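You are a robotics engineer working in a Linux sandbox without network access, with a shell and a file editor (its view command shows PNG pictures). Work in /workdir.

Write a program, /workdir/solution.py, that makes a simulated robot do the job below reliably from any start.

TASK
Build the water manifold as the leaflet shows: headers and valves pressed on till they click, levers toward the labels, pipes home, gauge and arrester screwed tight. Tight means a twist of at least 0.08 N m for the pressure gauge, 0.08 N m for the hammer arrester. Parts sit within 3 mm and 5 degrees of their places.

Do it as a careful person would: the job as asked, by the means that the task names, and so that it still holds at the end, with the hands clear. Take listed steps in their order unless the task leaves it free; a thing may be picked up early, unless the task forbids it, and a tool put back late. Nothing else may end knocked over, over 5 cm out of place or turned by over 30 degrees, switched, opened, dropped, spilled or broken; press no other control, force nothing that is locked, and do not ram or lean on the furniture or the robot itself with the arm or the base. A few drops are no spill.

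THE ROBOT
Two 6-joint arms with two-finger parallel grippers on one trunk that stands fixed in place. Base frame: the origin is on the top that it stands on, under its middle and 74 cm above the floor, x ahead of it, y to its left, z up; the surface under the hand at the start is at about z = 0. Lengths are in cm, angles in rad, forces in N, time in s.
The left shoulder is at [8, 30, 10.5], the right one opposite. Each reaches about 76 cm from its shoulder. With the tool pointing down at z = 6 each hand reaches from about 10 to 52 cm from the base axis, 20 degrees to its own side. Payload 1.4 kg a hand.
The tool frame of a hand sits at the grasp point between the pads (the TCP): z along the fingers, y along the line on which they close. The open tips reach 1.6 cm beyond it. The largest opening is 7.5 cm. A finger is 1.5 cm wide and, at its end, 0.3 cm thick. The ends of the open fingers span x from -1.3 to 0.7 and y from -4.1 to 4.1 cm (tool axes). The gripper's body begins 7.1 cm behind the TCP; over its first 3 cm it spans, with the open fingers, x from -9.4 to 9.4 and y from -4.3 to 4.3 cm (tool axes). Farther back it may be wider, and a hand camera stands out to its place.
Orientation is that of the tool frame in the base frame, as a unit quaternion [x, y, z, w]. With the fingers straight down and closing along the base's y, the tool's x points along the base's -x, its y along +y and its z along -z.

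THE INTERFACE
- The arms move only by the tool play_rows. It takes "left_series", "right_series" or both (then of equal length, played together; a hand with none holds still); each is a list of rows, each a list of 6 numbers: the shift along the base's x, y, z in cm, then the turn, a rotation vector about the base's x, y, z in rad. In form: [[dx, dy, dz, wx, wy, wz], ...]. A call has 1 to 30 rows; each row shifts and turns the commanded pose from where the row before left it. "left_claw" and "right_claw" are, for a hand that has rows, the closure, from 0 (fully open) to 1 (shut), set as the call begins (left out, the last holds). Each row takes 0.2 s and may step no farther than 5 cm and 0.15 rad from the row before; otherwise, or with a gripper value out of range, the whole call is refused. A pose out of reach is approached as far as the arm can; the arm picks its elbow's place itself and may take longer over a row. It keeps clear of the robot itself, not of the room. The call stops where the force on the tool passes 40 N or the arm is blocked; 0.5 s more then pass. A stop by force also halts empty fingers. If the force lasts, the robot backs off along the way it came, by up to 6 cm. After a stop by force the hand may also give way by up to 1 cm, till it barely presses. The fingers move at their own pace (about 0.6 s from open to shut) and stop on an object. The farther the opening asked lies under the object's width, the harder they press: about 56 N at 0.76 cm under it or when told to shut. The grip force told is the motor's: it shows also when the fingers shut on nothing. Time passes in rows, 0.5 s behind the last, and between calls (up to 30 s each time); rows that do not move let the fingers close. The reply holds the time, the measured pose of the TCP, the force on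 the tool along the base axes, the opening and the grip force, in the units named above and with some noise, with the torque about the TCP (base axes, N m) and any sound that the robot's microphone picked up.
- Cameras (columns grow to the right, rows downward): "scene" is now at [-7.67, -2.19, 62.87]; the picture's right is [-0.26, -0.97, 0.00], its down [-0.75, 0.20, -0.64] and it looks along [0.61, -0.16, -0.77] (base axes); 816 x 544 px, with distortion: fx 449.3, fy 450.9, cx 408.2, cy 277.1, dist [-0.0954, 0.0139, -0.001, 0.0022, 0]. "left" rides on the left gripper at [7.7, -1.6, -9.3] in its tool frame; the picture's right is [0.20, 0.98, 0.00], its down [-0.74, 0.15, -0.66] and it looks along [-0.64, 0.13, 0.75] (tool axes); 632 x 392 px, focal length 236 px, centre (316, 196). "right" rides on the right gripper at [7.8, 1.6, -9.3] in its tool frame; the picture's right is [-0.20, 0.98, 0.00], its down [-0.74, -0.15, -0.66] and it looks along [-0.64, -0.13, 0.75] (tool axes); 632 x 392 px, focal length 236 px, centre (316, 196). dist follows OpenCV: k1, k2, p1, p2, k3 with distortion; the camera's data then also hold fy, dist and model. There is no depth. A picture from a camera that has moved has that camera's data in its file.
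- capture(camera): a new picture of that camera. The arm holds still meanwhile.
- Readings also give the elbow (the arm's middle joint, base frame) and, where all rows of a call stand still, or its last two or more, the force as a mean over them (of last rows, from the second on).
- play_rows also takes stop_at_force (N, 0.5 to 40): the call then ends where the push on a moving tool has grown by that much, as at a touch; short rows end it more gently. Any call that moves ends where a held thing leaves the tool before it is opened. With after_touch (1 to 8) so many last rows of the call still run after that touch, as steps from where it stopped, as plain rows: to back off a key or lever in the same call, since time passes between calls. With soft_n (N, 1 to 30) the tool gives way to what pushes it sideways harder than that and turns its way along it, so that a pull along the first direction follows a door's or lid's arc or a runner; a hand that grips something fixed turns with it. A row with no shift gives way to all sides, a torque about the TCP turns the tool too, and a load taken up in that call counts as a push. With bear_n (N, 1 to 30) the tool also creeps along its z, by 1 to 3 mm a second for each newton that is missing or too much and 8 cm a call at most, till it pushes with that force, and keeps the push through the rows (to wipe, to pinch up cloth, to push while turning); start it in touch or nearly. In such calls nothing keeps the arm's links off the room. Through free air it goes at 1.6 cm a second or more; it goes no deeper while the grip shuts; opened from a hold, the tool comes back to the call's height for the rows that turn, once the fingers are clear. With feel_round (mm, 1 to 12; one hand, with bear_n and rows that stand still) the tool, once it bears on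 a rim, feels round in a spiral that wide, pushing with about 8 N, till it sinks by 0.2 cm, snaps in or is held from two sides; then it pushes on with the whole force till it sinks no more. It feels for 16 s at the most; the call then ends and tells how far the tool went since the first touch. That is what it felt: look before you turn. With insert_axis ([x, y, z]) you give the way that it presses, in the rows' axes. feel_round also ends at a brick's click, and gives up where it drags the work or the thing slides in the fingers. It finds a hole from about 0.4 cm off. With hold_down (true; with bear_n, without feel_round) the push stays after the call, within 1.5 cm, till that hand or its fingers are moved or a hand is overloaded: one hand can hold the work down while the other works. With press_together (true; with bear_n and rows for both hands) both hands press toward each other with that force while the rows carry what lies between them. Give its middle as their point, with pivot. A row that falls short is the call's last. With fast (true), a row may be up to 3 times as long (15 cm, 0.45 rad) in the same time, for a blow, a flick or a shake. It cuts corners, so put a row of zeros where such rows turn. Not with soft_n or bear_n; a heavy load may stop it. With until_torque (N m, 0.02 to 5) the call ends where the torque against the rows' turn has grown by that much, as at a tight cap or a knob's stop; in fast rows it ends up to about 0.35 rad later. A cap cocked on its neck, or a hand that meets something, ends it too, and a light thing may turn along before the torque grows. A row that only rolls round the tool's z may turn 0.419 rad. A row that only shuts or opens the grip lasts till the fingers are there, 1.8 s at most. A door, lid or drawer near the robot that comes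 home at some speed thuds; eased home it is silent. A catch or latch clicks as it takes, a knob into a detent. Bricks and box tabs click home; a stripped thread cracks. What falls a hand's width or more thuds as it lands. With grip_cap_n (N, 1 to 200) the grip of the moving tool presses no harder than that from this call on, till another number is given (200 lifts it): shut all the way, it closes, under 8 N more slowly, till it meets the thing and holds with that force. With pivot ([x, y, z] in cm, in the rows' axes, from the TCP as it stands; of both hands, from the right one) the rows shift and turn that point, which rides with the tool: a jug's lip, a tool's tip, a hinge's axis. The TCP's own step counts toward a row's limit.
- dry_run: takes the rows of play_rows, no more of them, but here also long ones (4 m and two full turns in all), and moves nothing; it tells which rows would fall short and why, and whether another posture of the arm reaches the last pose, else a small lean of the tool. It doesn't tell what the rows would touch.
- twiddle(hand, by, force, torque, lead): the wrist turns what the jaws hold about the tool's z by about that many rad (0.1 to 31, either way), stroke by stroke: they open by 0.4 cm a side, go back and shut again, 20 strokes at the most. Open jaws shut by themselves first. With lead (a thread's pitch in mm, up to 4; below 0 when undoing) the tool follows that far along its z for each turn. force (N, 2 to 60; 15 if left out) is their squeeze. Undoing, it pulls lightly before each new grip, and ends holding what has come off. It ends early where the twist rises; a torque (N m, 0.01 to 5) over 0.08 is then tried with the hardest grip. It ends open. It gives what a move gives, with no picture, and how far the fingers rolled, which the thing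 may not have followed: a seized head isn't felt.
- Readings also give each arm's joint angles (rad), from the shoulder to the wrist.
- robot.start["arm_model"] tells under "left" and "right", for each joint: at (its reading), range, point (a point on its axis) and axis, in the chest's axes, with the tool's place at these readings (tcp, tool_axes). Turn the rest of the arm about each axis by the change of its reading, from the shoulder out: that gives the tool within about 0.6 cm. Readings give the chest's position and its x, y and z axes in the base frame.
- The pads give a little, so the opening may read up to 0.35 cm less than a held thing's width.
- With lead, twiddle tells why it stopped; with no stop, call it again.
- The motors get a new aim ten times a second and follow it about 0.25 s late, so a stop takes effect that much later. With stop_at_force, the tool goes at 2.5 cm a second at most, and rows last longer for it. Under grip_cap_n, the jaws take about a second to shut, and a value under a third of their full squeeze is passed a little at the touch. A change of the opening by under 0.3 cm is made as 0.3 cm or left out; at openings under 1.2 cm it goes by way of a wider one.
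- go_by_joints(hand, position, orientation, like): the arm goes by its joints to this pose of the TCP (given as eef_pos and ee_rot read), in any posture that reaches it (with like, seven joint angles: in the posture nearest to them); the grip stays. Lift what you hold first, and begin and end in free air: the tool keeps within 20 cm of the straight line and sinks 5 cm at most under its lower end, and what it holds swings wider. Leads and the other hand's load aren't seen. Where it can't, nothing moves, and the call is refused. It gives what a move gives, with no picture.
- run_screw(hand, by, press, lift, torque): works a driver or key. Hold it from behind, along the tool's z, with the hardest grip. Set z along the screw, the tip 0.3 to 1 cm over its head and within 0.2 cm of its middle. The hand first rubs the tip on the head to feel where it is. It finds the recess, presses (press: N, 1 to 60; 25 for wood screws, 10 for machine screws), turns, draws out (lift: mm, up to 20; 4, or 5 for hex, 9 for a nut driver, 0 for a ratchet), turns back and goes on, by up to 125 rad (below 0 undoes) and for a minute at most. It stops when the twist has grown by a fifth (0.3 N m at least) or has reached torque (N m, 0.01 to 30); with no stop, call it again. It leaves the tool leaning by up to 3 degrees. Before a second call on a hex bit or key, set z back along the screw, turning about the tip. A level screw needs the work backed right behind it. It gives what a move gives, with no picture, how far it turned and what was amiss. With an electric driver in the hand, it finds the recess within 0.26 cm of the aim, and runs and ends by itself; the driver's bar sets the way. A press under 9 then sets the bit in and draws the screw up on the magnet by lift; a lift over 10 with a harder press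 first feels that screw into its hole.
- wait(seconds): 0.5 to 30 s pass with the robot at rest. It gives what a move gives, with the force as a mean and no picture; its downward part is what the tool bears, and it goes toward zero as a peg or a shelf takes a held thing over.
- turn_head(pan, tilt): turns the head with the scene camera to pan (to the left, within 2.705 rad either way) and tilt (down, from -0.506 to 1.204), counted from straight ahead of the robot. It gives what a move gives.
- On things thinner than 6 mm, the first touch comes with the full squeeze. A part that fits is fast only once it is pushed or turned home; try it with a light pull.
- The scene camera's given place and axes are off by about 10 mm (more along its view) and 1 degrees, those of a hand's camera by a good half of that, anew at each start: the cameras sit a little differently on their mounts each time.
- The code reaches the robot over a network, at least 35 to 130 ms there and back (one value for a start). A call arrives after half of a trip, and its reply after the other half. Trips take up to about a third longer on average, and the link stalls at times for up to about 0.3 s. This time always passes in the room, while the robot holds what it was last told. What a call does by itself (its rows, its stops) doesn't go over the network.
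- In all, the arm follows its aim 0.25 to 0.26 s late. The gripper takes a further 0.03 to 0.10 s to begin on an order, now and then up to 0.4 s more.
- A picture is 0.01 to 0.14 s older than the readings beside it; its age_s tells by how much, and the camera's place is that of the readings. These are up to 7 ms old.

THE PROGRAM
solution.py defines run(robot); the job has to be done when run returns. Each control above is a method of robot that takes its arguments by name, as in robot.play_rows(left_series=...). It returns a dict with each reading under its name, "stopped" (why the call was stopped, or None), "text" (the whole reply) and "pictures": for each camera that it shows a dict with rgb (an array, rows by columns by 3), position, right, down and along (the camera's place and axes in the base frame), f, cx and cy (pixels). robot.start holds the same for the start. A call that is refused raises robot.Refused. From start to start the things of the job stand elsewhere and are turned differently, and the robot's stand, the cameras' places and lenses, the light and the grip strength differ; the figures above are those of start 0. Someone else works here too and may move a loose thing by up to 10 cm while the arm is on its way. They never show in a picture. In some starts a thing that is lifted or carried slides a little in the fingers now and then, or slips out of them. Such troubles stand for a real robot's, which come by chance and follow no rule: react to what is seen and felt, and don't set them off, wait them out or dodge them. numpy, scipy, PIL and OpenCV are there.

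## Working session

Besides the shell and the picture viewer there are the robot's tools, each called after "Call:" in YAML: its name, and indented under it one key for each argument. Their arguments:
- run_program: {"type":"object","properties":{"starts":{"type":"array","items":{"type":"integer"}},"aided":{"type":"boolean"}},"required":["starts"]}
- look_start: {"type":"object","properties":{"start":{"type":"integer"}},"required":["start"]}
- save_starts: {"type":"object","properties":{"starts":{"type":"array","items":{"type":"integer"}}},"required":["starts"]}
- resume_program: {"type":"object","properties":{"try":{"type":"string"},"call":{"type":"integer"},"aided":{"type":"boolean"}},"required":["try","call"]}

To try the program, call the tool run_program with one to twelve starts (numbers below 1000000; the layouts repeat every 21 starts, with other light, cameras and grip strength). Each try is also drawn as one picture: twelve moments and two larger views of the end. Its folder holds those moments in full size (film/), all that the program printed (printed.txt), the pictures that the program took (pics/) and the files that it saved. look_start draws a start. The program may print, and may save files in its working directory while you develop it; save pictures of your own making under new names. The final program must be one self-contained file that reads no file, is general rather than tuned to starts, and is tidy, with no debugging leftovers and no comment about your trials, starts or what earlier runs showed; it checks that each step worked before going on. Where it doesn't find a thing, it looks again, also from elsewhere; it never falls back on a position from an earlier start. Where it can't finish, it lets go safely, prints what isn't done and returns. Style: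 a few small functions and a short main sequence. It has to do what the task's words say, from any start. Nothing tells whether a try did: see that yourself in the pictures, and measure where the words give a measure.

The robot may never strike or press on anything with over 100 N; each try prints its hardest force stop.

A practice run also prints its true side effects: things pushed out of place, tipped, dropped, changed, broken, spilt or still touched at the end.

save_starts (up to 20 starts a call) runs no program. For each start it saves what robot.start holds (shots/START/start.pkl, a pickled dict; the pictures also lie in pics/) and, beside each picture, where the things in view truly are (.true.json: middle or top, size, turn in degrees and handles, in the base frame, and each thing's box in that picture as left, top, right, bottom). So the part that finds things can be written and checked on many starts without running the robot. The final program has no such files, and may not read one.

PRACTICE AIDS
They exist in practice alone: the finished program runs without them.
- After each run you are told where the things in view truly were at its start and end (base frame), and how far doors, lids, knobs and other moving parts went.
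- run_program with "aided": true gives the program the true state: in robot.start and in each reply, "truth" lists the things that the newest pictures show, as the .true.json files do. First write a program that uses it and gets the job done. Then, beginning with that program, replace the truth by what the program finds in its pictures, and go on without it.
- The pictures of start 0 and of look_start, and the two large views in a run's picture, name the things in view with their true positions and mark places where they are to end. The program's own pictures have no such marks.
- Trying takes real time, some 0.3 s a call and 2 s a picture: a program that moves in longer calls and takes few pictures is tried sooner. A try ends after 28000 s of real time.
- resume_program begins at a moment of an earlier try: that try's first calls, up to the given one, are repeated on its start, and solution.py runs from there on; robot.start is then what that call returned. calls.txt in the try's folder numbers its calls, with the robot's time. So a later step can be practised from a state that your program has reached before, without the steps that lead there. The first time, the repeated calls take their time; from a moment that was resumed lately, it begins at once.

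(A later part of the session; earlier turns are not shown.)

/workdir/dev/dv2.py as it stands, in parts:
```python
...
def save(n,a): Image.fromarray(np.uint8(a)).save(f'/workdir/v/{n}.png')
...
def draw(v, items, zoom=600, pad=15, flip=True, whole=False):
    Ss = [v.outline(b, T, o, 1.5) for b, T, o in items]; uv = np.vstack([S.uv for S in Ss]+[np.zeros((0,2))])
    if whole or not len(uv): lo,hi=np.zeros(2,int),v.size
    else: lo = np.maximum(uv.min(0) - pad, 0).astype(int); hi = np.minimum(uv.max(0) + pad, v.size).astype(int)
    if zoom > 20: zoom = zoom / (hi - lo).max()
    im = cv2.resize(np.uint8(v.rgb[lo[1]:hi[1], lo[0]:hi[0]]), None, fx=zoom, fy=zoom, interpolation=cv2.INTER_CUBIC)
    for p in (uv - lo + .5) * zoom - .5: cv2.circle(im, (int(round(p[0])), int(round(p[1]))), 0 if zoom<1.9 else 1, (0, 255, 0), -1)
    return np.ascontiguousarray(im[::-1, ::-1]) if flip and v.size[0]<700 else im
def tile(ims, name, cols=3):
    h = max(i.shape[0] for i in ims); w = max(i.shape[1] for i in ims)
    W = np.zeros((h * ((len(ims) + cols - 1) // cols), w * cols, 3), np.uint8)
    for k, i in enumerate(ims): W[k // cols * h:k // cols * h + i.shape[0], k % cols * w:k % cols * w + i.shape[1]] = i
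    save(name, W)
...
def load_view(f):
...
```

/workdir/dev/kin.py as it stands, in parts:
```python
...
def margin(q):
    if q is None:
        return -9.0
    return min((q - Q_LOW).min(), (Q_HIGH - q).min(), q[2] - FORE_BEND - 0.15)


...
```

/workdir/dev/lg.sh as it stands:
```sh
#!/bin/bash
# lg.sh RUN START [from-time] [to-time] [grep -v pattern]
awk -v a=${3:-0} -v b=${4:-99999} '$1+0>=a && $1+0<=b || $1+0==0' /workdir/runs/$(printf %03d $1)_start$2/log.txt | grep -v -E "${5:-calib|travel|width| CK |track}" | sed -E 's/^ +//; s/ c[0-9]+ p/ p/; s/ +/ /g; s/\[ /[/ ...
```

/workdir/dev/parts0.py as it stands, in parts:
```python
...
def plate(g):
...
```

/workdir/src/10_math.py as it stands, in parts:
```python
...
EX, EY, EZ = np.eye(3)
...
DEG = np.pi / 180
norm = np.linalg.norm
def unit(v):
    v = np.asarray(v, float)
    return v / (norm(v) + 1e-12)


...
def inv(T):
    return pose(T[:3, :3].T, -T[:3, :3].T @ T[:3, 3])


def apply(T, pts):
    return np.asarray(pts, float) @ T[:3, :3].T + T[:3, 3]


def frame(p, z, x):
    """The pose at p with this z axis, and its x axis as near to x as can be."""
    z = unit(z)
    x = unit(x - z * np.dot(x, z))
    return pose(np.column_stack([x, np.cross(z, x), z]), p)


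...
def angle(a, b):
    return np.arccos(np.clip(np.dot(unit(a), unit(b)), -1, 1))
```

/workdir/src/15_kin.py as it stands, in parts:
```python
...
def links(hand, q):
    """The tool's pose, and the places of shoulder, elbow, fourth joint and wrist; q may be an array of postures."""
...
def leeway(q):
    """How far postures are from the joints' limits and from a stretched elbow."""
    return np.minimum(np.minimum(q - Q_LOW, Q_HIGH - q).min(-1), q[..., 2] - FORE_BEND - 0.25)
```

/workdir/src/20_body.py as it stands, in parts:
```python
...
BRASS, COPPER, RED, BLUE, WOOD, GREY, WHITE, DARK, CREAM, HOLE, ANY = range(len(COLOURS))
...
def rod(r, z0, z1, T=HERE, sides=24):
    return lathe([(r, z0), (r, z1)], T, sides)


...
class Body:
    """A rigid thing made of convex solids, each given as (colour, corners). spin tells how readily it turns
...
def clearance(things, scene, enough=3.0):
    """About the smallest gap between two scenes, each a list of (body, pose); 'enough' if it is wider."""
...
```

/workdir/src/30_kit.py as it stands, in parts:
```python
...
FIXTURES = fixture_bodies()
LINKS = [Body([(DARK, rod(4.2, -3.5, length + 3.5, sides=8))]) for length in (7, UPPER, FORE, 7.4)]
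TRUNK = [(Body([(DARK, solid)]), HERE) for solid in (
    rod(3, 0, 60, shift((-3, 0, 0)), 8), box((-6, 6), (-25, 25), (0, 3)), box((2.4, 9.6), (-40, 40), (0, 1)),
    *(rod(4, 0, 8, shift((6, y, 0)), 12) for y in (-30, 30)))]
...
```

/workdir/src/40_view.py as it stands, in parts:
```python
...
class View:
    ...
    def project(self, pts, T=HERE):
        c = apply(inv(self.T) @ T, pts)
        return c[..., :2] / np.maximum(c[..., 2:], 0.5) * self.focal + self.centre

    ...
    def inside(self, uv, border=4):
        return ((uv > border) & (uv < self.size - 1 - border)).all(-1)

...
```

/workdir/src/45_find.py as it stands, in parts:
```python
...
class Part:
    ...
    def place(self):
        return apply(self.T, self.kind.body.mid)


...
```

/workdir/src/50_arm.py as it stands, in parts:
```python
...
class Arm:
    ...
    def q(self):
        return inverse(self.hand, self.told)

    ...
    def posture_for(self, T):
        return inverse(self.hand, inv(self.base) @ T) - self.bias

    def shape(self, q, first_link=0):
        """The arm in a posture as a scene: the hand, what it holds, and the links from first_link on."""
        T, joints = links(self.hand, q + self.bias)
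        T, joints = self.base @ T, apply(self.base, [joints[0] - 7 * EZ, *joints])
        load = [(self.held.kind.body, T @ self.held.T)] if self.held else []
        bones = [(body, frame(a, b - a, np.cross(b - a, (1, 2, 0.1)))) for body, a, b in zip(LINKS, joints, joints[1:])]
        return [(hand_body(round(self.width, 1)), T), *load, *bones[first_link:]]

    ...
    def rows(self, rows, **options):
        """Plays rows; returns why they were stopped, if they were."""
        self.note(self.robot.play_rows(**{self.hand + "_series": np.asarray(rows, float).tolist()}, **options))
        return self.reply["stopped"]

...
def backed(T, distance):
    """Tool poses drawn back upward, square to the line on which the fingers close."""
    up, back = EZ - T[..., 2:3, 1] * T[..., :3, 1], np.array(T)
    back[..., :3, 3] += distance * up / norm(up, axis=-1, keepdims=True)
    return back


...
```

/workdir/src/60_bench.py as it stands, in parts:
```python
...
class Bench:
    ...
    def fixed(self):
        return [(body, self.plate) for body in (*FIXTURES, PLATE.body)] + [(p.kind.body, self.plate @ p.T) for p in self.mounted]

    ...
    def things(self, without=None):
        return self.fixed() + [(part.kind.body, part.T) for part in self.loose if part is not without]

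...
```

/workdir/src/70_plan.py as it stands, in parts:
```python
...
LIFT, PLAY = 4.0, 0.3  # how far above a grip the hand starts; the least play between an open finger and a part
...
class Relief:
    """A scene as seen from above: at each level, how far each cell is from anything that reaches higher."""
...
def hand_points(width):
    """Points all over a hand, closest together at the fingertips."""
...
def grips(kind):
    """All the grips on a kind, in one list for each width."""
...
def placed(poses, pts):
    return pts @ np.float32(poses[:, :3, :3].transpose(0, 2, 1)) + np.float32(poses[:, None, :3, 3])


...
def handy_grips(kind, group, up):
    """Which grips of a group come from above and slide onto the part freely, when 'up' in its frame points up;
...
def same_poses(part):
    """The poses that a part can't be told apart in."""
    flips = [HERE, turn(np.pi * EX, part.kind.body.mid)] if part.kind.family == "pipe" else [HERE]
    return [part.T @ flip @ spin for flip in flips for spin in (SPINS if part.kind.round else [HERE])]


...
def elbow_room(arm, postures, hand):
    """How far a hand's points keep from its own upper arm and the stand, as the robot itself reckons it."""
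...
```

```bash
cd /workdir/dev; cat > x2.py <<'E'
from dv2 import *
run,s,p=24,30,184; xy=np.array([17.5,-26.5])
L=load_view(f'/workdir/runs/{run:03d}_start{s}/view{p:03d}.pkl'); b=L.b
for A in b.arms: A.shunned=[]
part=min(b.loose,key=lambda q:norm(q.place[:2]-xy)); kind=part.kind
print([(q.kind.name[:8],q.place.round(1)) for q in b.loose])
relief=Relief(b.things(part)[1:]+TRUNK); rows=[]
for A in b.arms:
  for T in same_poses(part):
    for k,some in enumerate(grips(kind)):
        handy,snug=handy_grips(kind,k,tuple(T[2,:3].round(2)))
        if not len(handy): continue
        tools=T@np.array([some[i].T for i in handy]); at=A.posture_for(tools); ab=A.posture_for(backed(tools,LIFT))
        hand=hand_points(some[0].width); margin=np.clip(-0.08*hand[:,2],0,0.7)
        up=np.full(len(tools),9.)
        for h in np.arange(1.0,-0.01,-0.05):
            room=(relief.room(placed(tools,hand)+(h-margin[:,None])*np.float32(EZ))-margin).min(1); up[room>0.1]=h
        er=elbow_room(A,at,hand); ea=elbow_room(A,ab,hand); sp=np.minimum(leeway(at),leeway(ab)+.03)
        for j,i in enumerate(handy):
            g=some[i]; rows.append((A.hand,g.middle,g.width,round(angle(tools[j,:3,2],-EZ)/DEG),sp[j],up[j],er[j],apply(inv(g.T),g.middle)[2],tools[j,2,1]))
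for r in sorted([r for r in rows if r[4]>.07 and r[6]>0.5],key=lambda r:r[5]+r[7])[:14]: print(r[0],np.round(r[1],1),r[2],'tilt',r[3],'spare %.2f up %.2f elbow %.1f depth %.2f yz %.2f'%r[4:])
E
python3 x2.py; ./lg.sh 24 10 2300 2600 "calib|travel|width| CK |track|settle|lineup|press|load|held|twist|idle" | cut -c1-170 | head -40
```

```text
[('blue lev', array([ 17.5, -26.6,   1.3])), ('red plas', array([ 47.5, -42.6,   5.4])), ('blue pla', array([ 40.3, -48.6,   5.4])), ('blue pla', array([ 40.5, -42.9,   5.4])), ('white pl', array([ 47.4, -36.8,   5.4])), ('blue pla', array([ 40.5, -36.8,   5.4])), ('red plas', array([22.3, -6.6,  5.4]))]
right [-0.5  0.1  3. ] 3.42 tilt 6 spare 0.42 up 0.05 elbow 2.4 depth 1.05 yz -0.10
right [-0.5  0.1  4.9] 3.42 tilt 6 spare 0.39 up 0.05 elbow 1.3 depth 1.05 yz -0.10
right [-0.5  0.1  3.9] 3.42 tilt 6 spare 0.41 up 0.05 elbow 1.9 depth 1.05 yz -0.10
right [-0.5  0.1  5.9] 3.42 tilt 6 spare 0.38 up 0.05 elbow 0.7 depth 1.05 yz -0.10
right [-0.5  0.1  3. ] 3.42 tilt 6 spare 0.44 up 0.40 elbow 2.5 depth 0.70 yz -0.10
right [-0.5  0.1  3.9] 3.42 tilt 6 spare 0.42 up 0.40 elbow 1.9 depth 0.70 yz -0.10
right [-0.5  0.1  4.9] 3.42 tilt 6 spare 0.41 up 0.40 elbow 1.2 depth 0.70 yz -0.10
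right [-0.5  0.1  5.9] 3.42 tilt 6 spare 0.39 up 0.40 elbow 0.7 depth 0.70 yz -0.10
right [-0.5  0.1  3. ] 3.42 tilt 36 spare 0.26 up 0.80 elbow 3.5 depth 0.30 yz -0.10
right [-0.5  0.1  3.9] 3.42 tilt 36 spare 0.27 up 0.80 elbow 3.4 depth 0.30 yz -0.10
right [-0.5  0.1  4.9] 3.42 tilt 36 spare 0.28 up 0.80 elbow 3.2 depth 0.30 yz -0.10
right [-0.5  0.1  5.9] 3.42 tilt 36 spare 0.29 up 0.80 elbow 3.2 depth 0.30 yz -0.10
right [-0.5  0.1  3. ] 3.42 tilt 10 spare 0.42 up 0.80 elbow 3.0 depth 0.30 yz -0.10
right [-0.5  0.1  3. ] 3.42 tilt 6 spare 0.45 up 0.80 elbow 2.5 depth 0.30 yz -0.10
2327.6 p174 PLAN blue lever valve [21.49 -14.69 4.3 ] right steps 1 h[0. 0. 5.4] w4.3/4.3 tilt 9->9 to [32. -12. 5.] up1 cost 0.5
2342.1 p175 pre 0.83 [-0.14 0.17 -0.05] [-0.18 -0.2 -3.62]
2355.4 p176 PLAN blue lever valve [21.3 -14.42 8.22] right steps 1 h[0. 0. 5.4] w4.3/4.3 tilt 9->9 to [32. -12. 5.] up1 cost 0.0
2393.9 p180 down 0 [0.1 -0.02 -0. ] 1.44 0.02 0.25
2401.1 p180 say play_rows heard: snap
2408.1 p182 seen [0.84, 0.85, 0.88] [-0.01 -0.03 0.00|-0.4 0.0 -0.1]
2408.1 p182 DONE blue lever valve true-seat [-0.07 0. 0.02] true [32.2, -12.2, 8.6] yaw -89.00 tilt 0 [5.2, 12.0]
2408.1 p182 PLAN blue lever valve [12.7 -33.29 1.11] NONE
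2408.1 p182 PLAN blue lever valve [12.7 -33.29 1.11] NONE
2408.1 p182 SETBACK the blue lever valve can't be gripped
2430.1 p183 update blue leve [12.7 -33.3 1.1] 0.69
2430.1 p183 PLAN blue lever valve [12.7 -33.29 1.13] NONE
2430.1 p183 PLAN blue lever valve [12.7 -33.29 1.13] NONE
2430.1 p183 SETBACK the blue lever valve can't be gripped
2452.0 p184 update blue leve [12.9 -33. 1.1] 0.68
2452.0 p184 PLAN blue lever valve [12.86 -33.04 1.07] NONE
2452.0 p184 PLAN blue lever valve [12.86 -33.04 1.07] NONE
2452.0 p184 SETBACK the blue lever valve can't be gripped
2472.4 p185 update blue leve [12.7 -33.3 1.1] 0.79
2472.4 p185 PLAN blue lever valve [12.68 -33.25 1.13] NONE
2472.4 p185 PLAN blue lever valve [12.68 -33.25 1.13] NONE
2472.4 p185 SETBACK the blue lever valve can't be gripped
2494.9 p186 update blue leve [12.7 -33.2 1.1] 0.69
2494.9 p186 PLAN blue lever valve [12.67 -33.21 1.1 ] NONE
2494.9 p186 PLAN blue lever valve [12.67 -33.21 1.1 ] NONE
2494.9 p186 SETBACK the blue lever valve can't be gripped
2516.1 p187 update blue leve [12.9 -33.1 1.1] 0.64
2516.1 p187 PLAN blue lever valve [12.88 -33.06 1.1 ] right steps 3 h[-0.5 -0.2 3. ] w5.1/5.4 tilt 31->29 to [21. -21. 2.] up0 cost 10.7
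2527.9 p188 pre 0.96 [-0.04 0.01 0.21] [0.11 -2.66 0.77]
2541.5 p189 PLAN blue lever valve [13.62 -32.84 5.19] right steps 3 h[-0.5 -0.2 3. ] w5.4/5.4 tilt 29->29 to [21. -21. 2.] up0 cost 0.0
2576.9 p190 PLAN blue lever valve [21.38 -24.69 1.94] right steps 2 h[-0.5 -0.1 4.9] w5.0/5.4 tilt 36->54 to [22. -20. 1.] up1 cost 1.3
2595.7 p191 pre 0.93 [-0.4 0.09 0.18] [0.11 4.69 -0.09]
```

```bash
cd /workdir/dev; ./lg.sh 24 17 1640 2060 "calib|width| CK |track|settle" | cut -c1-170 | head -70
```

```text
1643.2 p136 load [0.77, 0.47, 0.54, 0.77, 0.52, 0.77, 0.48] 7 0.77 177 [-0.00 -0.00 0.01|0.1 0.0 0.0]
1643.2 p136 held est-true [-0.25 -0.05 0.14] true [42.5, -6.6, 11.4] yaw -90.00 tilt 1
1643.2 p136 lineup 0.12 0.16 0.20
1652.0 p137 load [0.75, 0.47, 0.5, 0.75, 0.45, 0.74, 0.41] 7 0.75 174 [-0.02 -0.01 0.01|0.2 -0.2 0.1]
1652.0 p137 held est-true [-0.16 -0.07 0.09] true [42.3, -6.7, 10.0] yaw -90.00 tilt 1
1652.0 p137 down 0 [0.1 -0.01 -0. ] 1.49 0.14 0.30
1655.7 p137 press 10 0.65 0.25 [2.2, 1.8, 10.0] 2.32
1657.3 p137 press 15 0.48 0.30 [-0.8, -0.5, 11.6] 2.32
1658.9 p137 say play_rows heard: snap
1658.9 p137 press 20 -0.10 0.44 [-0.6, 0.1, 15.2] 2.32
1660.5 p137 press 24 -0.33 0.61 [-0.4, -0.5, 20.8] 2.32
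1661.8 p138 load [0.75, 0.47, 0.5, 0.73, 0.58, 0.73, 0.41] 7 0.75 175 [-0.03 0.01 -0.03|0.0 0.1 0.0]
1661.8 p138 held est-true [-0.18 -0.07 0.1 ] true [42.3, -6.7, 8.6] yaw -91.00 tilt 1
1661.8 p138 unloaded 0.11 [2.4, 2.0, 0.3]
1665.9 p139 seen [0.9, 0.91, 0.5] [-0.00 -0.02 0.02|0.5 -0.2 -1.4]
1665.9 p139 DONE red lever valve true-seat [0.03 0. 0.02] true [42.3, -6.7, 8.6] yaw -91.00 tilt 1 [5.2, 12.0]
1672.9 p139 travel right [22.72 -19.86 12.53] miss [0.39 -0.22 -0.03|-1.1 -0.3 0.3]
1672.9 p140 update blue leve [18.2 -19.5 1.5] 0.72
1672.9 p140 PLAN blue lever valve [18.17 -19.54 1.52] right steps 2 h[-0.5 -0.1 3. ] w4.2/5.4 tilt 28->54 to [24. -8. 1.] up1 cost 2.0
1686.9 p140 travel right [18.16 -19.54 5.77] miss [0.17 -0.37 -0.04|-0.7 0.4 0.8]
1686.9 p141 pre 0.82 [-0.15 0.01 0.23] [-5.66 1.48 -1.21]
1694.2 p141 say play_rows the right forearm leant on something, up to 4 N
1696.6 p141 say play_rows the right forearm leant on something, up to 6 N
1699.0 p141 say play_rows the right forearm leant on something, up to 5 N
1701.4 p141 say play_rows the right forearm leant on something, up to 6 N
1706.2 p142 load [0.79, 0.73, 0.69, 0.79, 0.38, 0.79, 0.49] 7 0.79 159 [0.10 -0.08 -0.05|-5.0 0.2 -4.1]
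1706.2 p142 held est-true [-0.41 -0.07 0.2 ] true [17.3, -20.8, 5.6] yaw 116.00 tilt 80
1706.2 p142 PLAN blue lever valve [18.47 -18.9 5.8 ] right steps 2 h[-0.5 -0.1 3. ] w3.4/5.4 tilt 28->55 to [24. -9. 1.] up1 cost 0.0
1724.3 p142 travel right [23.7 -8.18 8.42] miss [0.20 -0.19 -0.01|-0.4 0.5 0.1]
1724.3 p143 load [0.71, 0.67, 0.64, 0.65, 0.54, 0.65, 0.52] 7 0.71 156 [-0.01 0.04 0.02|3.2 -0.1 2.1]
1724.3 p143 held est-true [-0.08 0.18 -0.06] true [22.9, -10.3, 8.2] yaw -179.00 tilt 1
1737.6 p143 PLAN blue lever valve [24.06 -7.97 4.3 ] left steps 1 h[0. 0. 5.4] w4.3/4.3 tilt 18->18 to [34. 1. 5.] up1 cost 0.6
1755.9 p143 travel right [4.22 -62.57 12.67] miss [0.38 -0.14 -0.06|0.4 0.4 0.4]
1765.1 p143 travel left [23.92 -8.52 9.02] miss [-0.14 0.11 -0.90|0.9 0.4 0.7]
1765.1 p144 pre 0.92 [0.5 -0.4 0.13] [-0.99 0.02 2.86]
1778.4 p145 load [0.23, 0.19, 0.24, 0.41, 0.2, 0.2, 0.29] 35 0.41 142 [0.13 0.05 1.66|-2.6 0.3 -6.4]
1778.4 p145 held est-true [-0.1 0.19 1.56] true [23.2, -11.0, 4.6] yaw -170.00 tilt 1
1778.4 p145 PLAN blue lever valve [24.57 -8.78 6.16] left steps 1 h[0. 0. 5.4] w4.3/4.3 tilt 19->18 to [34. 1. 5.] up1 cost 0.0
1801.2 p145 travel left [33.61 0.67 15.54] miss [-0.33 -0.32 -0.29|-0.1 -0.0 -1.1]
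1801.2 p146 load [0.47, 0.26, 0.3, 0.8, 0.45, 0.8, 0.5] 7 0.80 137 [0.43 0.06 1.09|-0.7 -0.8 -1.0]
1801.2 p146 held est-true [-0.15 0.22 0.29] true [32.0, -1.7, 10.8] yaw -90.00 tilt 1
1805.7 p147 load [0.85, 0.61, 0.66, 0.76, 0.5, 0.76, 0.56] 7 0.85 135 [-0.03 -0.01 0.05|0.2 -0.0 0.3]
1805.7 p147 held est-true [-0.2 0.22 0.2 ] true [32.5, -1.4, 10.8] yaw -90.00 tilt 0
1805.7 p147 lineup 0.22 -0.25 0.66
1809.0 p148 load [0.83, 0.56, 0.63, 0.83, 0.45, 0.83, 0.51] 7 0.83 132 [-0.00 0.00 0.01|-0.0 0.0 -0.0]
1809.0 p148 held est-true [-0.18 0.22 0.17] true [32.6, -1.2, 10.9] yaw -90.00 tilt 1
1809.0 p148 lineup 0.10 -0.19 0.21
1817.8 p149 load [0.82, 0.57, 0.62, 0.82, 0.41, 0.9, 0.47] 7 0.82 136 [0.10 -0.08 -0.06|0.2 0.7 -1.1]
1817.8 p149 held est-true [-0.27 0.12 0.19] true [32.4, -1.1, 10.0] yaw -88.00 tilt 2
1817.8 p149 down 0 [0.1 0. -0. ] 1.68 0.20 1.87
1821.5 p149 press 10 0.85 0.15 [1.1, 0.0, 8.6] 2.24
1823.1 p149 press 15 0.75 0.15 [-0.2, 0.1, 12.9] 2.24
1824.8 p149 press 20 0.50 0.27 [-1.0, 0.0, 16.8] 2.24
1826.4 p149 say play_rows heard: snap
1826.4 p149 press 24 -0.10 0.42 [-0.9, 1.3, 17.4] 2.24
1828.0 p149 press 28 -0.51 0.63 [-1.4, -0.2, 23.4] 2.24
1829.2 p150 load [0.79, 0.63, 0.55, 0.77, 0.38, 0.81, 0.5] 7 0.79 131 [-0.09 0.05 -0.06|-1.2 -0.0 -2.5]
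1829.2 p150 held est-true [-0.13 0.21 0.11] true [32.3, -1.2, 8.6] yaw -85.00 tilt 1
1829.2 p150 unloaded 0.22 [0.1, -0.3, 2.3]
1834.8 p151 seen [0.81, 0.77, 0.8] [-0.03 0.03 0.08|-0.4 0.5 3.6]
1834.8 p151 DONE blue lever valve true-seat [0.03 0. 0.02] true [32.3, -1.2, 8.6] yaw -85.00 tilt 1 [5.2, 12.1]
1841.0 p151 travel left [26.43 44.64 13.9 ] miss [-0.09 -0.10 -0.33|0.1 -0.1 -0.0]
1846.0 p151 travel right [27.33 -51.76 13.31] miss [0.35 -0.32 -0.12|0.4 0.6 0.5]
1846.0 p152 update blue leve [31.4 -44.9 2.3] 0.72; blue leve [30.4 -52.1 1.7] 0.80
1846.0 p152 PLAN blue lever valve [30.41 -52.12 1.72] right steps 2 h[0. 0. 5.4] w4.3/4.3 tilt 38->54 to [24. -18. 1.] up1 cost 1.9
1864.3 p152 travel right [27.84 -51.02 6.9 ] miss [-0.05 -0.35 0.06|0.3 0.3 -1.2]
1864.3 p153 pre 0.75 [0.06 0. -0.07] [-5.95 0.6 0.59]
1880.8 p154 load [0.71, 0.42, 0.51, 0.62, 0.38, 0.62, 0.33] 7 0.71 77 [0.08 0.06 -0.06|-2.7 -0.2 0.5]
1880.8 p154 held est-true [0.1 -0.29 0.05] true [28.6, -53.3, 5.3] yaw -94.00 tilt 90
1880.8 p154 PLAN blue lever valve [30.64 -51.5 5.35] right steps 2 h[0. 0. 5.4] w4.3/4.3 tilt 41->53 to [24. -18. 1.] up1 cost 0.0
```

```bash
cd /workdir/runs; grep -H -E " say " 024_*/log.txt 023_*/log.txt | grep -v -E "heard|held thing left" | sed -E 's/_start/ s/; s/\/log.txt: */ /; s/ c[0-9]+ p/ p/; s/ +say play_rows//' | awk '{k=$1 $2 $6 $7 $8 $9; if (k!=last) print substr($0,1,170); last=k}' | head -70
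```

```text
024 s0 88.2 p14 right hand out of reach, approached as far as the arm can: row 29 (row 29: the arm would meet the robot's body; short by 0.4 cm and 0.105 rad)
024 s14 93.4 p14 right hand out of reach, approached as far as the arm can: row 11 (row 11: the arm would meet the robot's body; short by 0.3 cm and 0.087 rad)
024 s14 1355.2 p101 stopped in row 4 (left hand): the arm was blocked; the commanded pose is now the measured one
024 s17 86.4 p14 right hand out of reach, approached as far as the arm can: row 27 (row 27: the arm would meet the robot's body; short by 0.3 cm and 0.07 rad)
024 s17 1694.2 p141 the right forearm leant on something, up to 4 N
024 s18 2394.1 p163 right hand out of reach, approached as far as the arm can: row 22 (row 22: the arm would meet the robot's body; short by 0.0 cm and 0.087 rad)
024 s19 86.7 p14 right hand out of reach, approached as far as the arm can: row 20 (row 20: the arm would meet the robot's body; short by 0.4 cm and 0.07 rad)
024 s19 2244.3 p157 stopped in row 3 (left hand): the arm was blocked; the commanded pose is now the measured one
024 s19 2303.2 p165 stopped in row 4 (left hand): the arm was blocked; the commanded pose is now the measured one
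024 s19 2441.6 p173 the right forearm leant on something, up to 13 N
024 s19 2481.8 p175 right hand out of reach, approached as far as the arm can: row 3 (row 3: the arm would meet the robot's body; short by 0.9 cm and 0.0 rad)
024 s20 94.8 p14 right hand out of reach, approached as far as the arm can: row 3 (row 3: the arm would meet the robot's body; short by 0.3 cm and 0.105 rad)
024 s28 406.9 p46 stopped in row 7 (right hand): the arm was blocked; the commanded pose is now the measured one
024 s3 87.7 p14 right hand out of reach, approached as far as the arm can: row 20 (row 20: the arm would meet the robot's body; short by 0.6 cm and 0.087 rad)
024 s30 2006.2 p142 right hand out of reach, approached as far as the arm can: row 24 (row 24: the arm would meet the robot's body; short by 0.2 cm and 0.105 rad)
024 s34 100.7 p16 right hand out of reach, approached as far as the arm can: row 15 (row 15: the arm would meet the robot's body; short by 0.4 cm and 0.07 rad)
023 s1 91.9 p14 right hand out of reach, approached as far as the arm can: row 24 (row 24: the arm would meet the robot's body; short by 0.3 cm and 0.07 rad)
023 s11 98.9 p14 right hand out of reach, approached as far as the arm can: row 27 (row 27: the arm would meet the robot's body; short by 0.4 cm and 0.105 rad)
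023 s11 2837.6 p201 stopped in row 7 (right hand): the arm was blocked; the commanded pose is now the measured one
023 s11 3024.6 p219 right hand out of reach, approached as far as the arm can: row 12 (row 12: the arm would meet the robot's body; short by 0.4 cm and 0.087 rad)
023 s12 97.6 p14 right hand out of reach, approached as far as the arm can: row 17 (row 17: the arm would meet the robot's body; short by 0.5 cm and 0.07 rad)
023 s12 412.6 p46 stopped in row 6 (right hand): the arm was blocked; the commanded pose is now the measured one
023 s12 3806.4 p357 stopped in row 8 (right hand): the force on the tool passed its limit at 40 N (the readings are from after the stop); the commanded pose is now the me
023 s16 773.6 p66 right hand out of reach, approached as far as the arm can: row 25 (row 25: joint 4 at its end (1 is at the shoulder); short by 1.2 cm and 0.035 rad)
023 s2 93.7 p14 right hand out of reach, approached as far as the arm can: row 28 (row 28: the arm would meet the robot's body; short by 0.3 cm and 0.105 rad)
023 s4 96.0 p14 right hand out of reach, approached as far as the arm can: row 28 (row 28: the arm would meet the robot's body; short by 0.2 cm and 0.052 rad)
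023 s4 326.5 p53 stopped in row 3 (left hand): the arm was blocked (hand on something outside); the commanded pose is now the measured one
023 s5 482.4 p54 stopped in row 6 (right hand): the arm was blocked (hand on something outside); the commanded pose is now the measured one
023 s5 586.1 p66 stopped in row 3 (left hand): the arm was blocked; the commanded pose is now the measured one
023 s5 2205.8 p160 left hand out of reach, approached as far as the arm can: row 4 (row 4: the arm would meet the robot's body; short by 0.6 cm and 0.0 rad)
023 s6 381.9 p55 stopped in row 3 (left hand): the arm was blocked; the commanded pose is now the measured one
023 s6 2211.0 p154 right hand out of reach, approached as far as the arm can: row 5 (row 5: the arm would meet the robot's body; short by 0.3 cm and 0.0 rad)
023 s7 275.3 p36 stopped in row 3 (left hand): the arm was blocked (hand on something outside); the commanded pose is now the measured one
023 s8 366.9 p44 stopped in row 3 (left hand): the arm was blocked; the commanded pose is now the measured one
023 s8 2192.2 p170 right hand out of reach, approached as far as the arm can: row 20 (row 20: the arm would meet the robot's body; short by 0.6 cm and 0.105 rad)
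023 s9 2007.6 p142 right hand out of reach, approached as far as the arm can: row 10 (row 10: the arm would meet the robot's body; short by 0.8 cm and 0.035 rad)
```

```bash
cd /workdir/dev; ./lg.sh 24 17 1895 2060 "calib|width| CK |track|settle" | cut -c1-170 | head -30; grep -n "1829.2" ../runs/024_start17/log.txt | head -2; ls ../runs/024_start17/ck* | tr '\n' ' ' | sed 's/..\/runs\/024_start17\///g'
```

```text
1895.6 p154 say play_rows stopped in row 5 (right hand): the held thing left the tool; the commanded pose is now the measured one
1896.5 p154 SETBACK stopped in row 5 (right hand): the held thing left the tool; the commanded pose is now the measured one
1897.3 p154 DROPPED [31.94 -52.92 9.54]
1905.1 p154 travel right [31.39 -47.89 18.08] miss [-0.05 0.03 -0.19|0.2 -0.0 -0.4]
1905.1 p155 update blue leve [31. -45. 2.1] 0.69; blue plas [42.6 -44.9 5.4] 0.81; blue plas [42.4 -39. 5.4] 0.75
1909.3 p155 travel right [22.4 -41.82 15.62] miss [0.15 0.01 -0.05|0.1 -0.5 -0.0]
1909.3 p156 update blue leve [27. -62.2 1.2] 0.66; blue leve [31.2 -45. 2. ] 0.66
1913.0 p156 travel right [35.67 -29.4 13.65] miss [-0.12 -0.26 -0.05|-0.5 0.2 -0.3]
1913.0 p157 update blue leve [38.3 -31.1 2. ] 0.80; white pla [49.5 -32.8 5.4] 0.85; blue plas [42.6 -32.9 5.4] 0.91
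1913.0 p157 PLAN blue lever valve [38.27 -31.15 2.02] right steps 2 h[-0.5 -0.1 4.9] w4.6/5.4 tilt 28->63 to [24. -9. 1.] up1 cost 1.7
1935.5 p157 travel right [37.55 -33.02 6.96] miss [-0.01 0.05 -0.06|0.2 -0.2 0.3]
1935.5 p158 pre 0.92 [-0.07 0.01 0.07] [1.05 1.19 -0.66]
1946.7 p159 load [0.78, 0.74, 0.66, 0.78, 0.44, 0.77, 0.51] 7 0.78 156 [-0.01 -0.13 0.01|-3.9 -0.0 -3.1]
1946.7 p159 held est-true [-0.07 -0.05 0.2 ] true [37.0, -33.5, 5.7] yaw -35.00 tilt 90
1946.7 p159 PLAN blue lever valve [38.65 -31.36 5.9 ] right steps 2 h[-0.5 -0.1 4.9] w5.3/5.4 tilt 28->63 to [24. -9. 1.] up1 cost 0.0
1946.7 p159 SETBACK no clear way for the right arm
1959.7 p160 load [0.75, 0.75, 0.64, 0.75, 0.38, 0.78, 0.34] 7 0.75 154 [0.00 0.01 0.01|-0.4 0.1 -0.0]
1959.7 p160 held est-true [-0.1 -0.08 0.2 ] true [37.2, -33.6, 5.9] yaw -35.00 tilt 90
1959.7 p160 PLAN blue lever valve [38.82 -31.49 6.1 ] right steps 2 h[-0.5 -0.1 4.9] w5.3/5.4 tilt 28->63 to [24. -3. 1.] up1 cost 0.0
1959.7 p160 SETBACK no clear way for the right arm
1973.1 p161 load [0.74, 0.72, 0.59, 0.74, 0.4, 0.76, 0.58] 7 0.74 155 [0.00 0.01 -0.02|0.5 -0.0 0.3]
1973.1 p161 held est-true [-0.09 -0.07 0.2 ] true [37.3, -33.7, 6.1] yaw -35.00 tilt 90
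1973.1 p161 PLAN blue lever valve [38.93 -31.58 6.3 ] right steps 2 h[-0.5 -0.1 4.9] w5.1/5.4 tilt 28->63 to [24. 1. 1.] up1 cost 0.0
1973.1 p161 SETBACK no clear way for the right arm
1986.2 p162 load [0.75, 0.72, 0.56, 0.75, 0.45, 0.76, 0.46] 7 0.75 155 [-0.01 0.01 0.03|-0.4 -0.0 -0.1]
1986.2 p162 held est-true [-0.03 -0.09 0.21] true [37.3, -33.7, 6.2] yaw -35.00 tilt 90
1986.2 p162 PLAN blue lever valve [38.99 -31.6 6.41] right steps 2 h[-0.5 -0.1 4.9] w5.1/5.4 tilt 28->63 to [24. 7. 1.] up1 cost 0.0
1986.2 p162 SETBACK no clear way for the right arm
1999.3 p163 load [0.78, 0.77, 0.62, 0.78, 0.39, 0.7, 0.5] 7 0.78 155 [0.00 -0.01 -0.01|0.2 -0.0 -0.0]
1999.3 p163 held est-true [-0.06 -0.01 0.22] true [37.4, -33.8, 6.3] yaw -35.00 tilt 90
843:1829.2 c689 p150    load [0.79, 0.63, 0.55, 0.77, 0.38, 0.81, 0.5] 7 0.79 131 [-0.09 0.05 -0.06|-1.2 -0.0 -2.5]
844:1829.2 c689 p150    held est-true [-0.13  0.21  0.11] true [32.3, -1.2, 8.6] yaw -85.00 tilt 1
ck1026.pkl ck1030.pkl ck1063.pkl ck1094.pkl ck1098.pkl ck110.pkl ck1142.pkl ck167.pkl ck185.pkl ck214.pkl ck284.pkl ck289.pkl ck314.pkl ck316.pkl ck339.pkl ck341.pkl ck362.pkl ck391.pkl ck461.pkl ck481.pkl ck506.pkl ck54.pkl ck546.pkl ck567.pkl ck57.pkl ck597.pkl ck631.pkl ck634.pkl ck657.pkl ck693.pkl ck697.pkl ck721.pkl ck723.pkl ck750.pkl ck799.pkl ck804.pkl ck825.pkl ck856.pkl ck860.pkl ck883.pkl ck916.pkl ck956.pkl ck960.pkl ck992.pkl 
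```

```bash
cd /workdir/dev; W=150 ./lg.sh 24 19 2225 2250 "calib| CK |track|held est" ; echo; W=150 ./lg.sh 24 19 2295 2306 "calib| CK |track|held est"; echo;  W=150 ./lg.sh 24 19 2410 2470 "calib| CK |track"; echo; W=150 ./lg.sh 24 14 1345 1362 "calib| CK |track|held est"; echo; W=150 ./lg.sh 24 28 398 412 "calib| CK |track|held est"
```

```text
2232.8 p157 load [0.7, 0.45, 0.55, 0.7, 0.65, 0.7, 0.65] 7 0.70 193 [0.13 0.07 -0.21|-1.2 1.2 -0.0]
2232.8 p157 down 0 [0.1 0.01 -0. ] 1.65 0.10 1.69
2235.2 p157 settle left miss [-0.09 0.10 1.10|-0.2 -0.5 0.3] F [0.2, -0.6, 6.4] tare 0.01
2236.8 p157 settle left miss [-0.10 -0.04 -0.21|0.1 0.4 -0.3] F [-0.4, 0.3, 7.2] tare 0.01
2236.8 p157 press 10 0.89 0.18 [-0.4, 0.3, 7.2] 2.24
2238.4 p157 settle left miss [-0.15 0.09 -0.43|0.5 0.5 -0.0] F [-0.3, 1.3, 10.4] tare 0.01
2238.4 p157 press 15 0.47 0.41 [-0.3, 1.3, 10.4] 2.24
2239.9 p157 settle left miss [-0.13 -0.02 -0.20|-0.2 0.1 -0.2] F [0.9, 1.8, 16.7] tare 0.01
2239.9 p157 press 20 0.27 0.54 [0.9, 1.8, 16.7] 2.24
2241.5 p157 settle left miss [-0.10 0.07 -0.32|0.7 0.4 -0.1] F [0.3, -0.6, 19.9] tare 0.01
2241.5 p157 press 24 -0.04 0.70 [0.3, -0.6, 19.9] 2.24
2243.1 p157 settle left miss [-0.12 -0.03 -0.27|0.4 0.4 -0.2] F [1.1, -1.1, 24.4] tare 0.01
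2243.1 p157 press 28 -0.30 0.85 [1.1, -1.1, 24.4] 2.24
2244.3 p157 say play_rows stopped in row 3 (left hand): the arm was blocked; the commanded pose is now the measured one
2247.8 p157 SETBACK stopped in row 3 (left hand): the arm was blocked; the commanded pose is now the measured one
2248.6 p157 width 0 -> 2.24 grip 52.80
2248.6 p158 load [0.64, 0.38, 0.46, 0.66, 0.55, 0.68, 0.51] 7 0.66 178 [-0.31 -0.04 0.54|1.4 -1.7 0.6]
2248.6 p158 PLAN blue lever valve [33.74 -13.07 9.41] left steps 1 h[0. 0. 5.4] w4.3/4.3 tilt 41->43 to [34. -13. 5.] up1 cost 0.0

2295.7 p165 settle left miss [-0.10 0.03 -0.16|-0.1 0.3 -0.2] F [-1.6, 2.9, 5.8] tare 0.43
2295.7 p165 press 10 0.49 0.28 [-1.6, 2.9, 5.8] 2.24
2297.3 p165 settle left miss [-0.16 0.04 -0.17|0.3 0.4 -0.3] F [-0.4, 2.0, 10.9] tare 0.43
2297.3 p165 press 15 0.33 0.48 [-0.4, 2.0, 10.9] 2.24
2298.9 p165 settle left miss [-0.09 -0.01 -0.27|0.2 0.3 -0.3] F [0.9, -0.5, 17.7] tare 0.43
2298.9 p165 press 20 0.06 0.59 [0.9, -0.5, 17.7] 2.24
2300.5 p165 settle left miss [-0.05 0.12 -0.40|0.7 0.4 0.0] F [-0.1, 0.3, 19.9] tare 0.43
2300.5 p165 press 24 -0.32 0.74 [-0.1, 0.3, 19.9] 2.24
2302.1 p165 say play_rows heard: snap
2302.1 p165 settle left miss [-0.09 0.03 -0.75|0.4 0.4 -0.2] F [-1.3, 1.9, 22.1] tare 0.43
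2302.1 p165 press 28 -1.07 0.88 [-1.3, 1.9, 22.1] 2.24
2303.2 p165 say play_rows stopped in row 4 (left hand): the arm was blocked; the commanded pose is now the measured one

2413.6 p171 settle right miss [0.06 -0.10 0.12|0.1 -0.0 -0.2] F [-0.4, 0.1, -1.2] tare 0.04
2415.1 p171 width 0 -> 3.46 grip 52.70
2417.7 p171 width 0 -> 3.46 grip 52.60
2417.7 p172 load [0.53, 0.38, 0.3, 0.48, 0.23, 0.48, 0.33] 7 0.53 104 [0.02 -0.08 -0.01|0.7 0.1 0.2]
2417.7 p172 held est-true [0.09 0.15 0.08] true [22.4, -0.8, 5.6] yaw 5.00 tilt 90
2417.7 p172 PLAN blue lever valve [23.98 -1.43 5.68] right steps 2 h[-0.5 -0.1 5.9] w5.4/4.4 tilt 37->54 to [16. -0. 0.] up1 cost 0.0
2439.6 p172 travel right [16.22 -1.57 10.44] miss [-0.22 -0.07 -0.17|-0.3 -0.2 0.6]
2439.6 p173 load [0.83, 0.67, 0.55, 0.83, 0.35, 0.83, 0.65] 7 0.83 101 [-0.09 0.03 0.02|-0.1 -0.5 -0.3]
2439.6 p173 held est-true [0.15 0.25 0.01] true [14.0, -0.4, 7.1] yaw -59.00 tilt 1
2441.6 p173 say play_rows the right forearm leant on something, up to 13 N
2444.0 p173 say play_rows the right forearm leant on something, up to 16 N
2444.0 p173 settle right miss [0.33 0.46 1.13|2.4 -3.6 0.3] F [-3.6, -0.9, 2.9] tare 0.04
2446.5 p173 say play_rows the right forearm leant on something, up to 15 N
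2446.5 p173 settle right miss [0.40 0.49 1.02|2.1 -3.9 0.2] F [-3.6, -1.1, 3.6] tare 0.04
2448.9 p173 say play_rows the right forearm leant on something, up to 16 N
2448.9 p173 settle right miss [0.56 0.57 0.98|2.6 -4.4 0.4] F [-2.8, -0.3, 3.1] tare 0.04
2449.7 p173 say play_rows the right forearm leant on something, up to 10 N
2450.6 p173 say play_rows the right forearm leant on something, up to 6 N
2450.6 p173 width 4.36 -> 4.42 grip 0.10
2452.4 p173 PLAN blue lever valve [15.8 -0.66 3.4 ] right steps 1 h[0. 0. 5.4] w4.3/4.3 tilt 9->9 to [34. -19. 5.] up1 cost 0.5
2459.0 p173 width 4.32 -> 4.42 grip 0.10
2464.5 p173 travel right [16.09 -0.38 9.03] miss [-0.23 -0.02 0.02|0.0 1.0 -0.8]
2464.5 p174 pre 0.81 [1.23 1.18 0.1 ] [-0.24 0.66 -2.74]
2464.5 p174 SETBACK the blue lever valve isn't where it was
2464.5 p174 PLAN blue lever valve [17. 0.53 3.51] right steps 1 h[0. 0. 5.4] w4.3/4.3 tilt 35->36 to [34. -19. 5.] up1 cost 0.9

1345.9 p101 settle left miss [-0.13 0.08 0.68|0.1 0.0 -0.2] F [0.8, -1.1, 6.5] tare 0.32
1347.5 p101 settle left miss [-0.02 -0.03 -0.09|0.3 0.4 -0.0] F [-0.3, 0.4, 8.4] tare 0.32
1347.5 p101 press 10 0.59 0.20 [-0.3, 0.4, 8.4] 2.30
1349.2 p101 settle left miss [-0.08 0.01 -0.10|0.2 0.5 -0.2] F [-0.1, 0.9, 13.8] tare 0.32
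1349.2 p101 press 15 0.49 0.32 [-0.1, 0.9, 13.8] 2.30
1350.8 p101 settle left miss [-0.12 0.13 -0.22|0.4 0.5 0.2] F [-1.5, 1.6, 15.4] tare 0.32
1350.8 p101 press 20 0.28 0.53 [-1.5, 1.6, 15.4] 2.30
1352.4 p101 settle left miss [-0.09 0.07 -0.15|0.1 0.1 -0.1] F [-1.8, 1.2, 20.6] tare 0.32
1352.4 p101 press 24 0.13 0.66 [-1.8, 1.2, 20.6] 2.30
1354.0 p101 say play_rows heard: snap
1354.0 p101 settle left miss [-0.12 0.13 -0.86|0.5 0.9 0.0] F [-1.9, 2.5, 22.3] tare 0.32
1354.0 p101 press 28 -0.72 0.92 [-1.9, 2.5, 22.3] 2.30
1355.2 p101 say play_rows stopped in row 4 (left hand): the arm was blocked; the commanded pose is now the measured one
1359.0 p101 width 4.32 -> 4.28 grip 0.10
1361.0 p102 seen [0.81, 0.81, 0.37] [-0.06 0.00 0.10|0.4 0.6 -0.4]
1361.0 p102 DONE red lever valve true-seat [0.03 0. 0.12] true [42.3, -1.2, 8.7] yaw -91.00 tilt 2 [5.2, 12.1]

400.0 p44 settle right miss [-0.51 0.01 -1.11|-0.4 2.0 0.0] F [0.9, 1.0, 24.7] tare -1.00
400.0 p44 press 35 -0.61 0.80 [0.9, 1.0, 24.7] 2.81
401.1 p45 load [0.6, 0.56, 0.52, 0.56, 0.44] 5 0.60 235 [-0.02 0.00 -0.04|-0.0 -0.2 0.0]
401.1 p45 unloaded 0.59 [-0.5, -0.4, -0.9]
403.5 p45 settle right miss [-0.58 -0.03 -1.57|-0.2 2.2 -0.0] F [1.4, -0.2, 27.2] tare -1.00
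403.5 p45 press 38 -1.13 0.92 [1.4, -0.2, 27.2] 2.81
404.7 p46 load [0.59, 0.55, 0.57, 0.58, 0.52] 5 0.59 233 [0.05 -0.01 0.07|0.0 0.9 0.2]
404.7 p46 unloaded 0.48 [1.7, 1.3, 2.3]
406.9 p46 say play_rows stopped in row 7 (right hand): the arm was blocked; the commanded pose is now the measured one
410.1 p46 width 4.80 -> 4.81 grip 0.10
411.9 p47 seen [0.66, 0.65, 0.7] [-0.00 -0.04 0.08|-0.4 -0.0 -0.2]
411.9 p47 DONE hot water header true-seat [0. 0. 0.] true [42.8, -4.0, 4.6] yaw -90.00 tilt 0 [1.8, 7.4]
411.9 p47 PLAN cold water header [36.48 12.98 3.96] left steps 1 h[0. -8.2 1.6] w4.8/4.8 tilt 19->18 to [34. -2. 2.] up1 cost 0.9
```

```bash
cd /workdir/dev; cat > x3.py <<'E'
from dv2 import *
ims=[]
for run,s,p,dz in ((24,19,173,-3),(24,17,141,-3.5)):
    L=load_view(f'/workdir/runs/{run:03d}_start{s}/view{p:03d}.pkl'); b=L.b; A=L.arm
    q=A.posture_for(backed(A.pose,dz)); sh=A.shape(q); T,j=links(A.hand,q+A.bias)
    print('q',q,'joints',np.round(j,1).tolist(),'tcp',T[:3,3],'z',T[:3,2],'x',T[:3,0])
    names=['hand']+['load']*bool(A.held)+['riser','upper','fore','wristlink']
    other=b.arms[A is b.arms[0]]
    scene=[('fix%d'%i,x) for i,x in enumerate(b.fixed()[:len(FIXTURES)+1])]+[(p.kind.name,(p.kind.body,b.plate@p.T)) for p in b.mounted]+[('loose '+p.kind.name,(p.kind.body,p.T)) for p in b.loose]+[('trunk%d'%i,x) for i,x in enumerate(TRUNK)]+[('other',x) for x in other.shape(other.q)]+[('own'+n,x) for n,x in zip(names[-4:-2],sh[-4:-2])]
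    for n,x in zip(names,sh):
        if n in('riser','upper'): continue
        print(n,sorted([(round(float(clearance([x],[y],9)),1),m) for m,y in scene])[:4])
    ims.append(draw(L.v,[],whole=True,zoom=1.0))
tile(ims,'a',2)
E
python3 x3.py; ls ../runs/024_start19 | grep -v -E "view|ck"; ls ../runs/024_start19/film
```

```text
q [0.713 0.122 2.348 0.654 0.63  1.639] joints [[7.5, -28.7, 10.5], [10.2, -26.5, 36.7], [25.6, -13.7, 21.3], [25.6, -13.7, 13.9]] tcp [15.41  -1.381  7.618] z [-0.511  0.622 -0.593] x [-0.388  0.449  0.805]
hand [(1.6, 'blue lever valve'), (1.7, 'fix12'), (1.9, 'fix1'), (2.8, 'blue lever valve')]
load [(0.8, 'fix0'), (3.0, 'fix1'), (3.9, 'trunk2'), (6.1, 'trunk1')]
fore [(-3.9, 'ownupper'), (4.7, 'blue lever valve'), (7.8, 'blue lever valve'), (9.0, 'blue lever valve')]
wristlink [(1.0, 'blue lever valve'), (2.9, 'cold water header'), (3.1, 'blue lever valve'), (5.8, 'fix12')]
q [0.26  0.207 2.241 1.21  1.386 0.497] joints [[7.9, -29.5, 10.5], [13.1, -28.0, 36.4], [32.6, -22.4, 21.4], [29.4, -23.3, 14.7]] tcp [ 17.971 -21.385   2.053] z [-0.465  0.048 -0.884] x [-0.849  0.26   0.461]
hand [(0.1, 'loose blue lever valve'), (0.2, 'pressure gauge'), (0.3, 'fix1'), (0.4, 'fix0')]
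fore [(-3.4, 'ownupper'), (4.5, 'pressure gauge'), (8.9, 'cold water header'), (9.0, 'fix0')]
wristlink [(0.3, 'pressure gauge'), (3.4, 'cold water header'), (4.3, 'fix12'), (9.0, 'fix0')]
calls.txt
film
film.png
log.txt
pics
printed.txt
solution.py
00_0s.png
01_45s.png
02_142s.png
03_244s.png
04_395s.png
05_771s.png
06_953s.png
07_1314s.png
08_1624s.png
09_1997s.png
10_2742s.png
11_3037s.png
```

View /workdir/v/a.png

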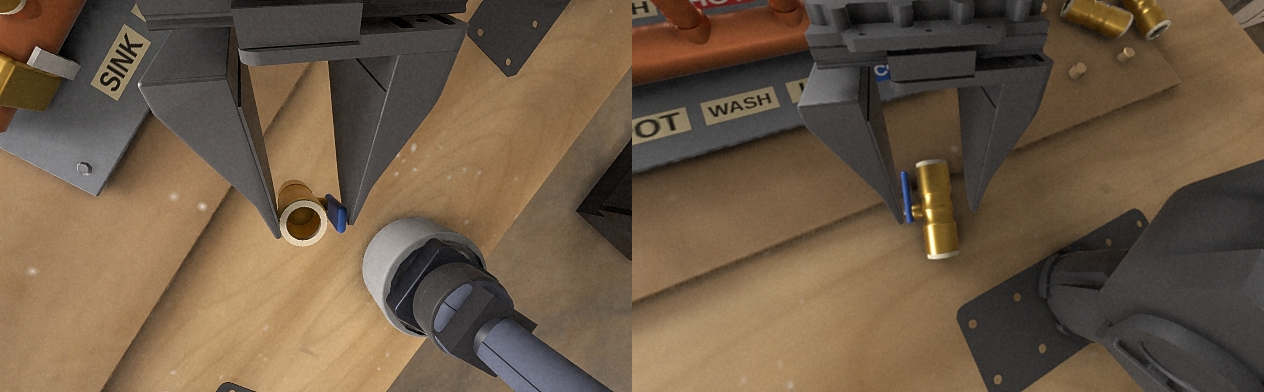

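```bash
cd /workdir/dev; python3 - <<'E'
from PIL import Image
import glob
for f in sorted(glob.glob('/workdir/runs/024_start19/film/*'))[:1]: print(Image.open(f).size)
ims=[Image.open('/workdir/runs/024_start19/film/'+n).convert('RGB') for n in ('02_142s.png','08_1624s.png','09_1997s.png','10_2742s.png')]
w,h=ims[0].size; s=640/w
W=Image.new('RGB',(1280,int(h*s)*2))
for k,i in enumerate(ims): W.paste(i.resize((640,int(h*s))),(k%2*640,k//2*int(h*s)))
W.save('/workdir/v/a.png')
E
```

```text
(640, 400)
```

View /workdir/v/a.png

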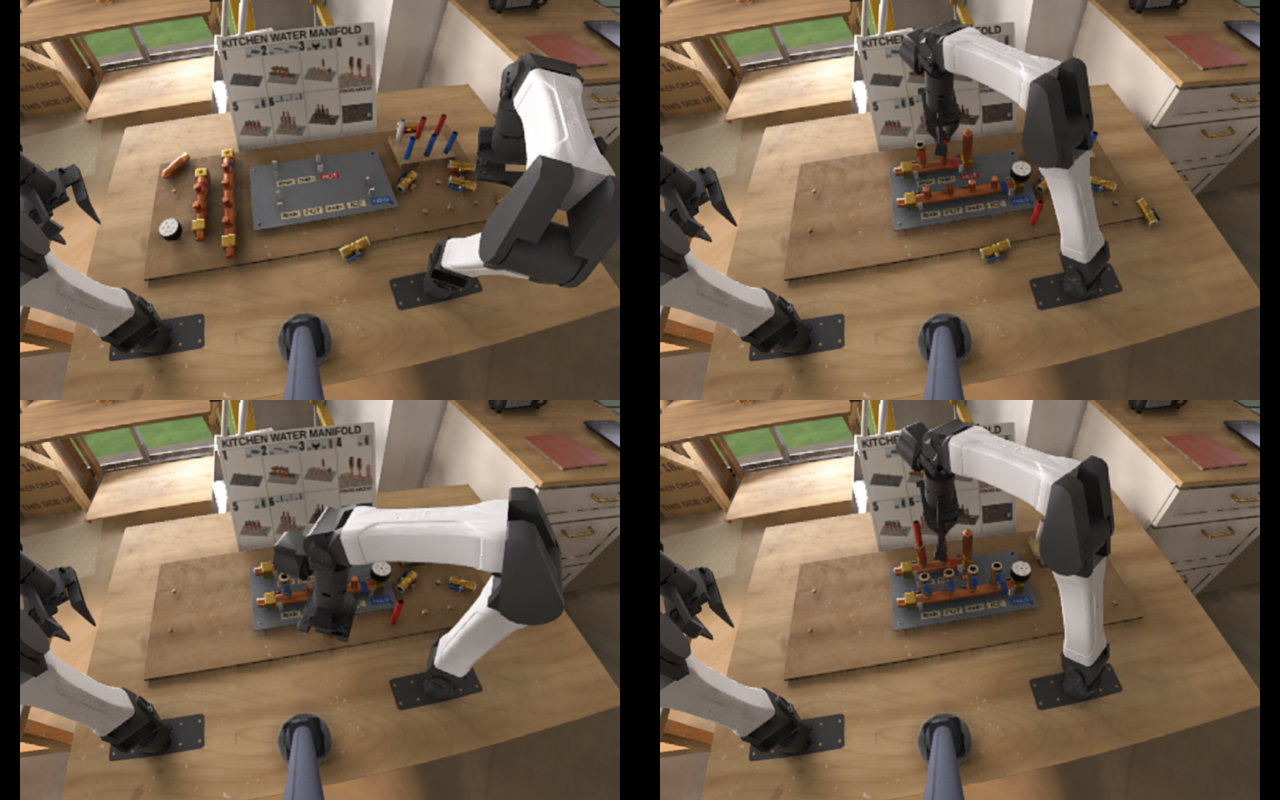

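```bash
cd /workdir/dev; cat > x4.py <<'E'
from dv2 import *
ims=[]
MOT=Body([(DARK,rod(3.0,0,9.5,sides=12))])
for f in sorted(glob.glob('/workdir/runs/024_start*/view00[1-3].pkl')):
    L=load_view(f)
    if L.d['tag']!='scene': continue
    for A in L.b.arms:
        T,(sh,el,fo,wr)=links(A.hand,A.q); z=unit(fo-wr); n=np.cross(EZ,unit((wr-sh)*(1,1,0))); x=np.cross(n,z)
        uv=L.v.project(np.array([wr,wr+9*x]))
        if L.v.inside(uv,25).all() and len(ims)<6:
            im=draw(L.v,[(MOT,frame(wr,x,z),[]),(LINKS[3],frame(fo,-z,x),[])],zoom=400,pad=25); ims.append(im)
print(len(ims)); tile(ims,'a',3)
E
python3 x4.py
```

```text
6
```

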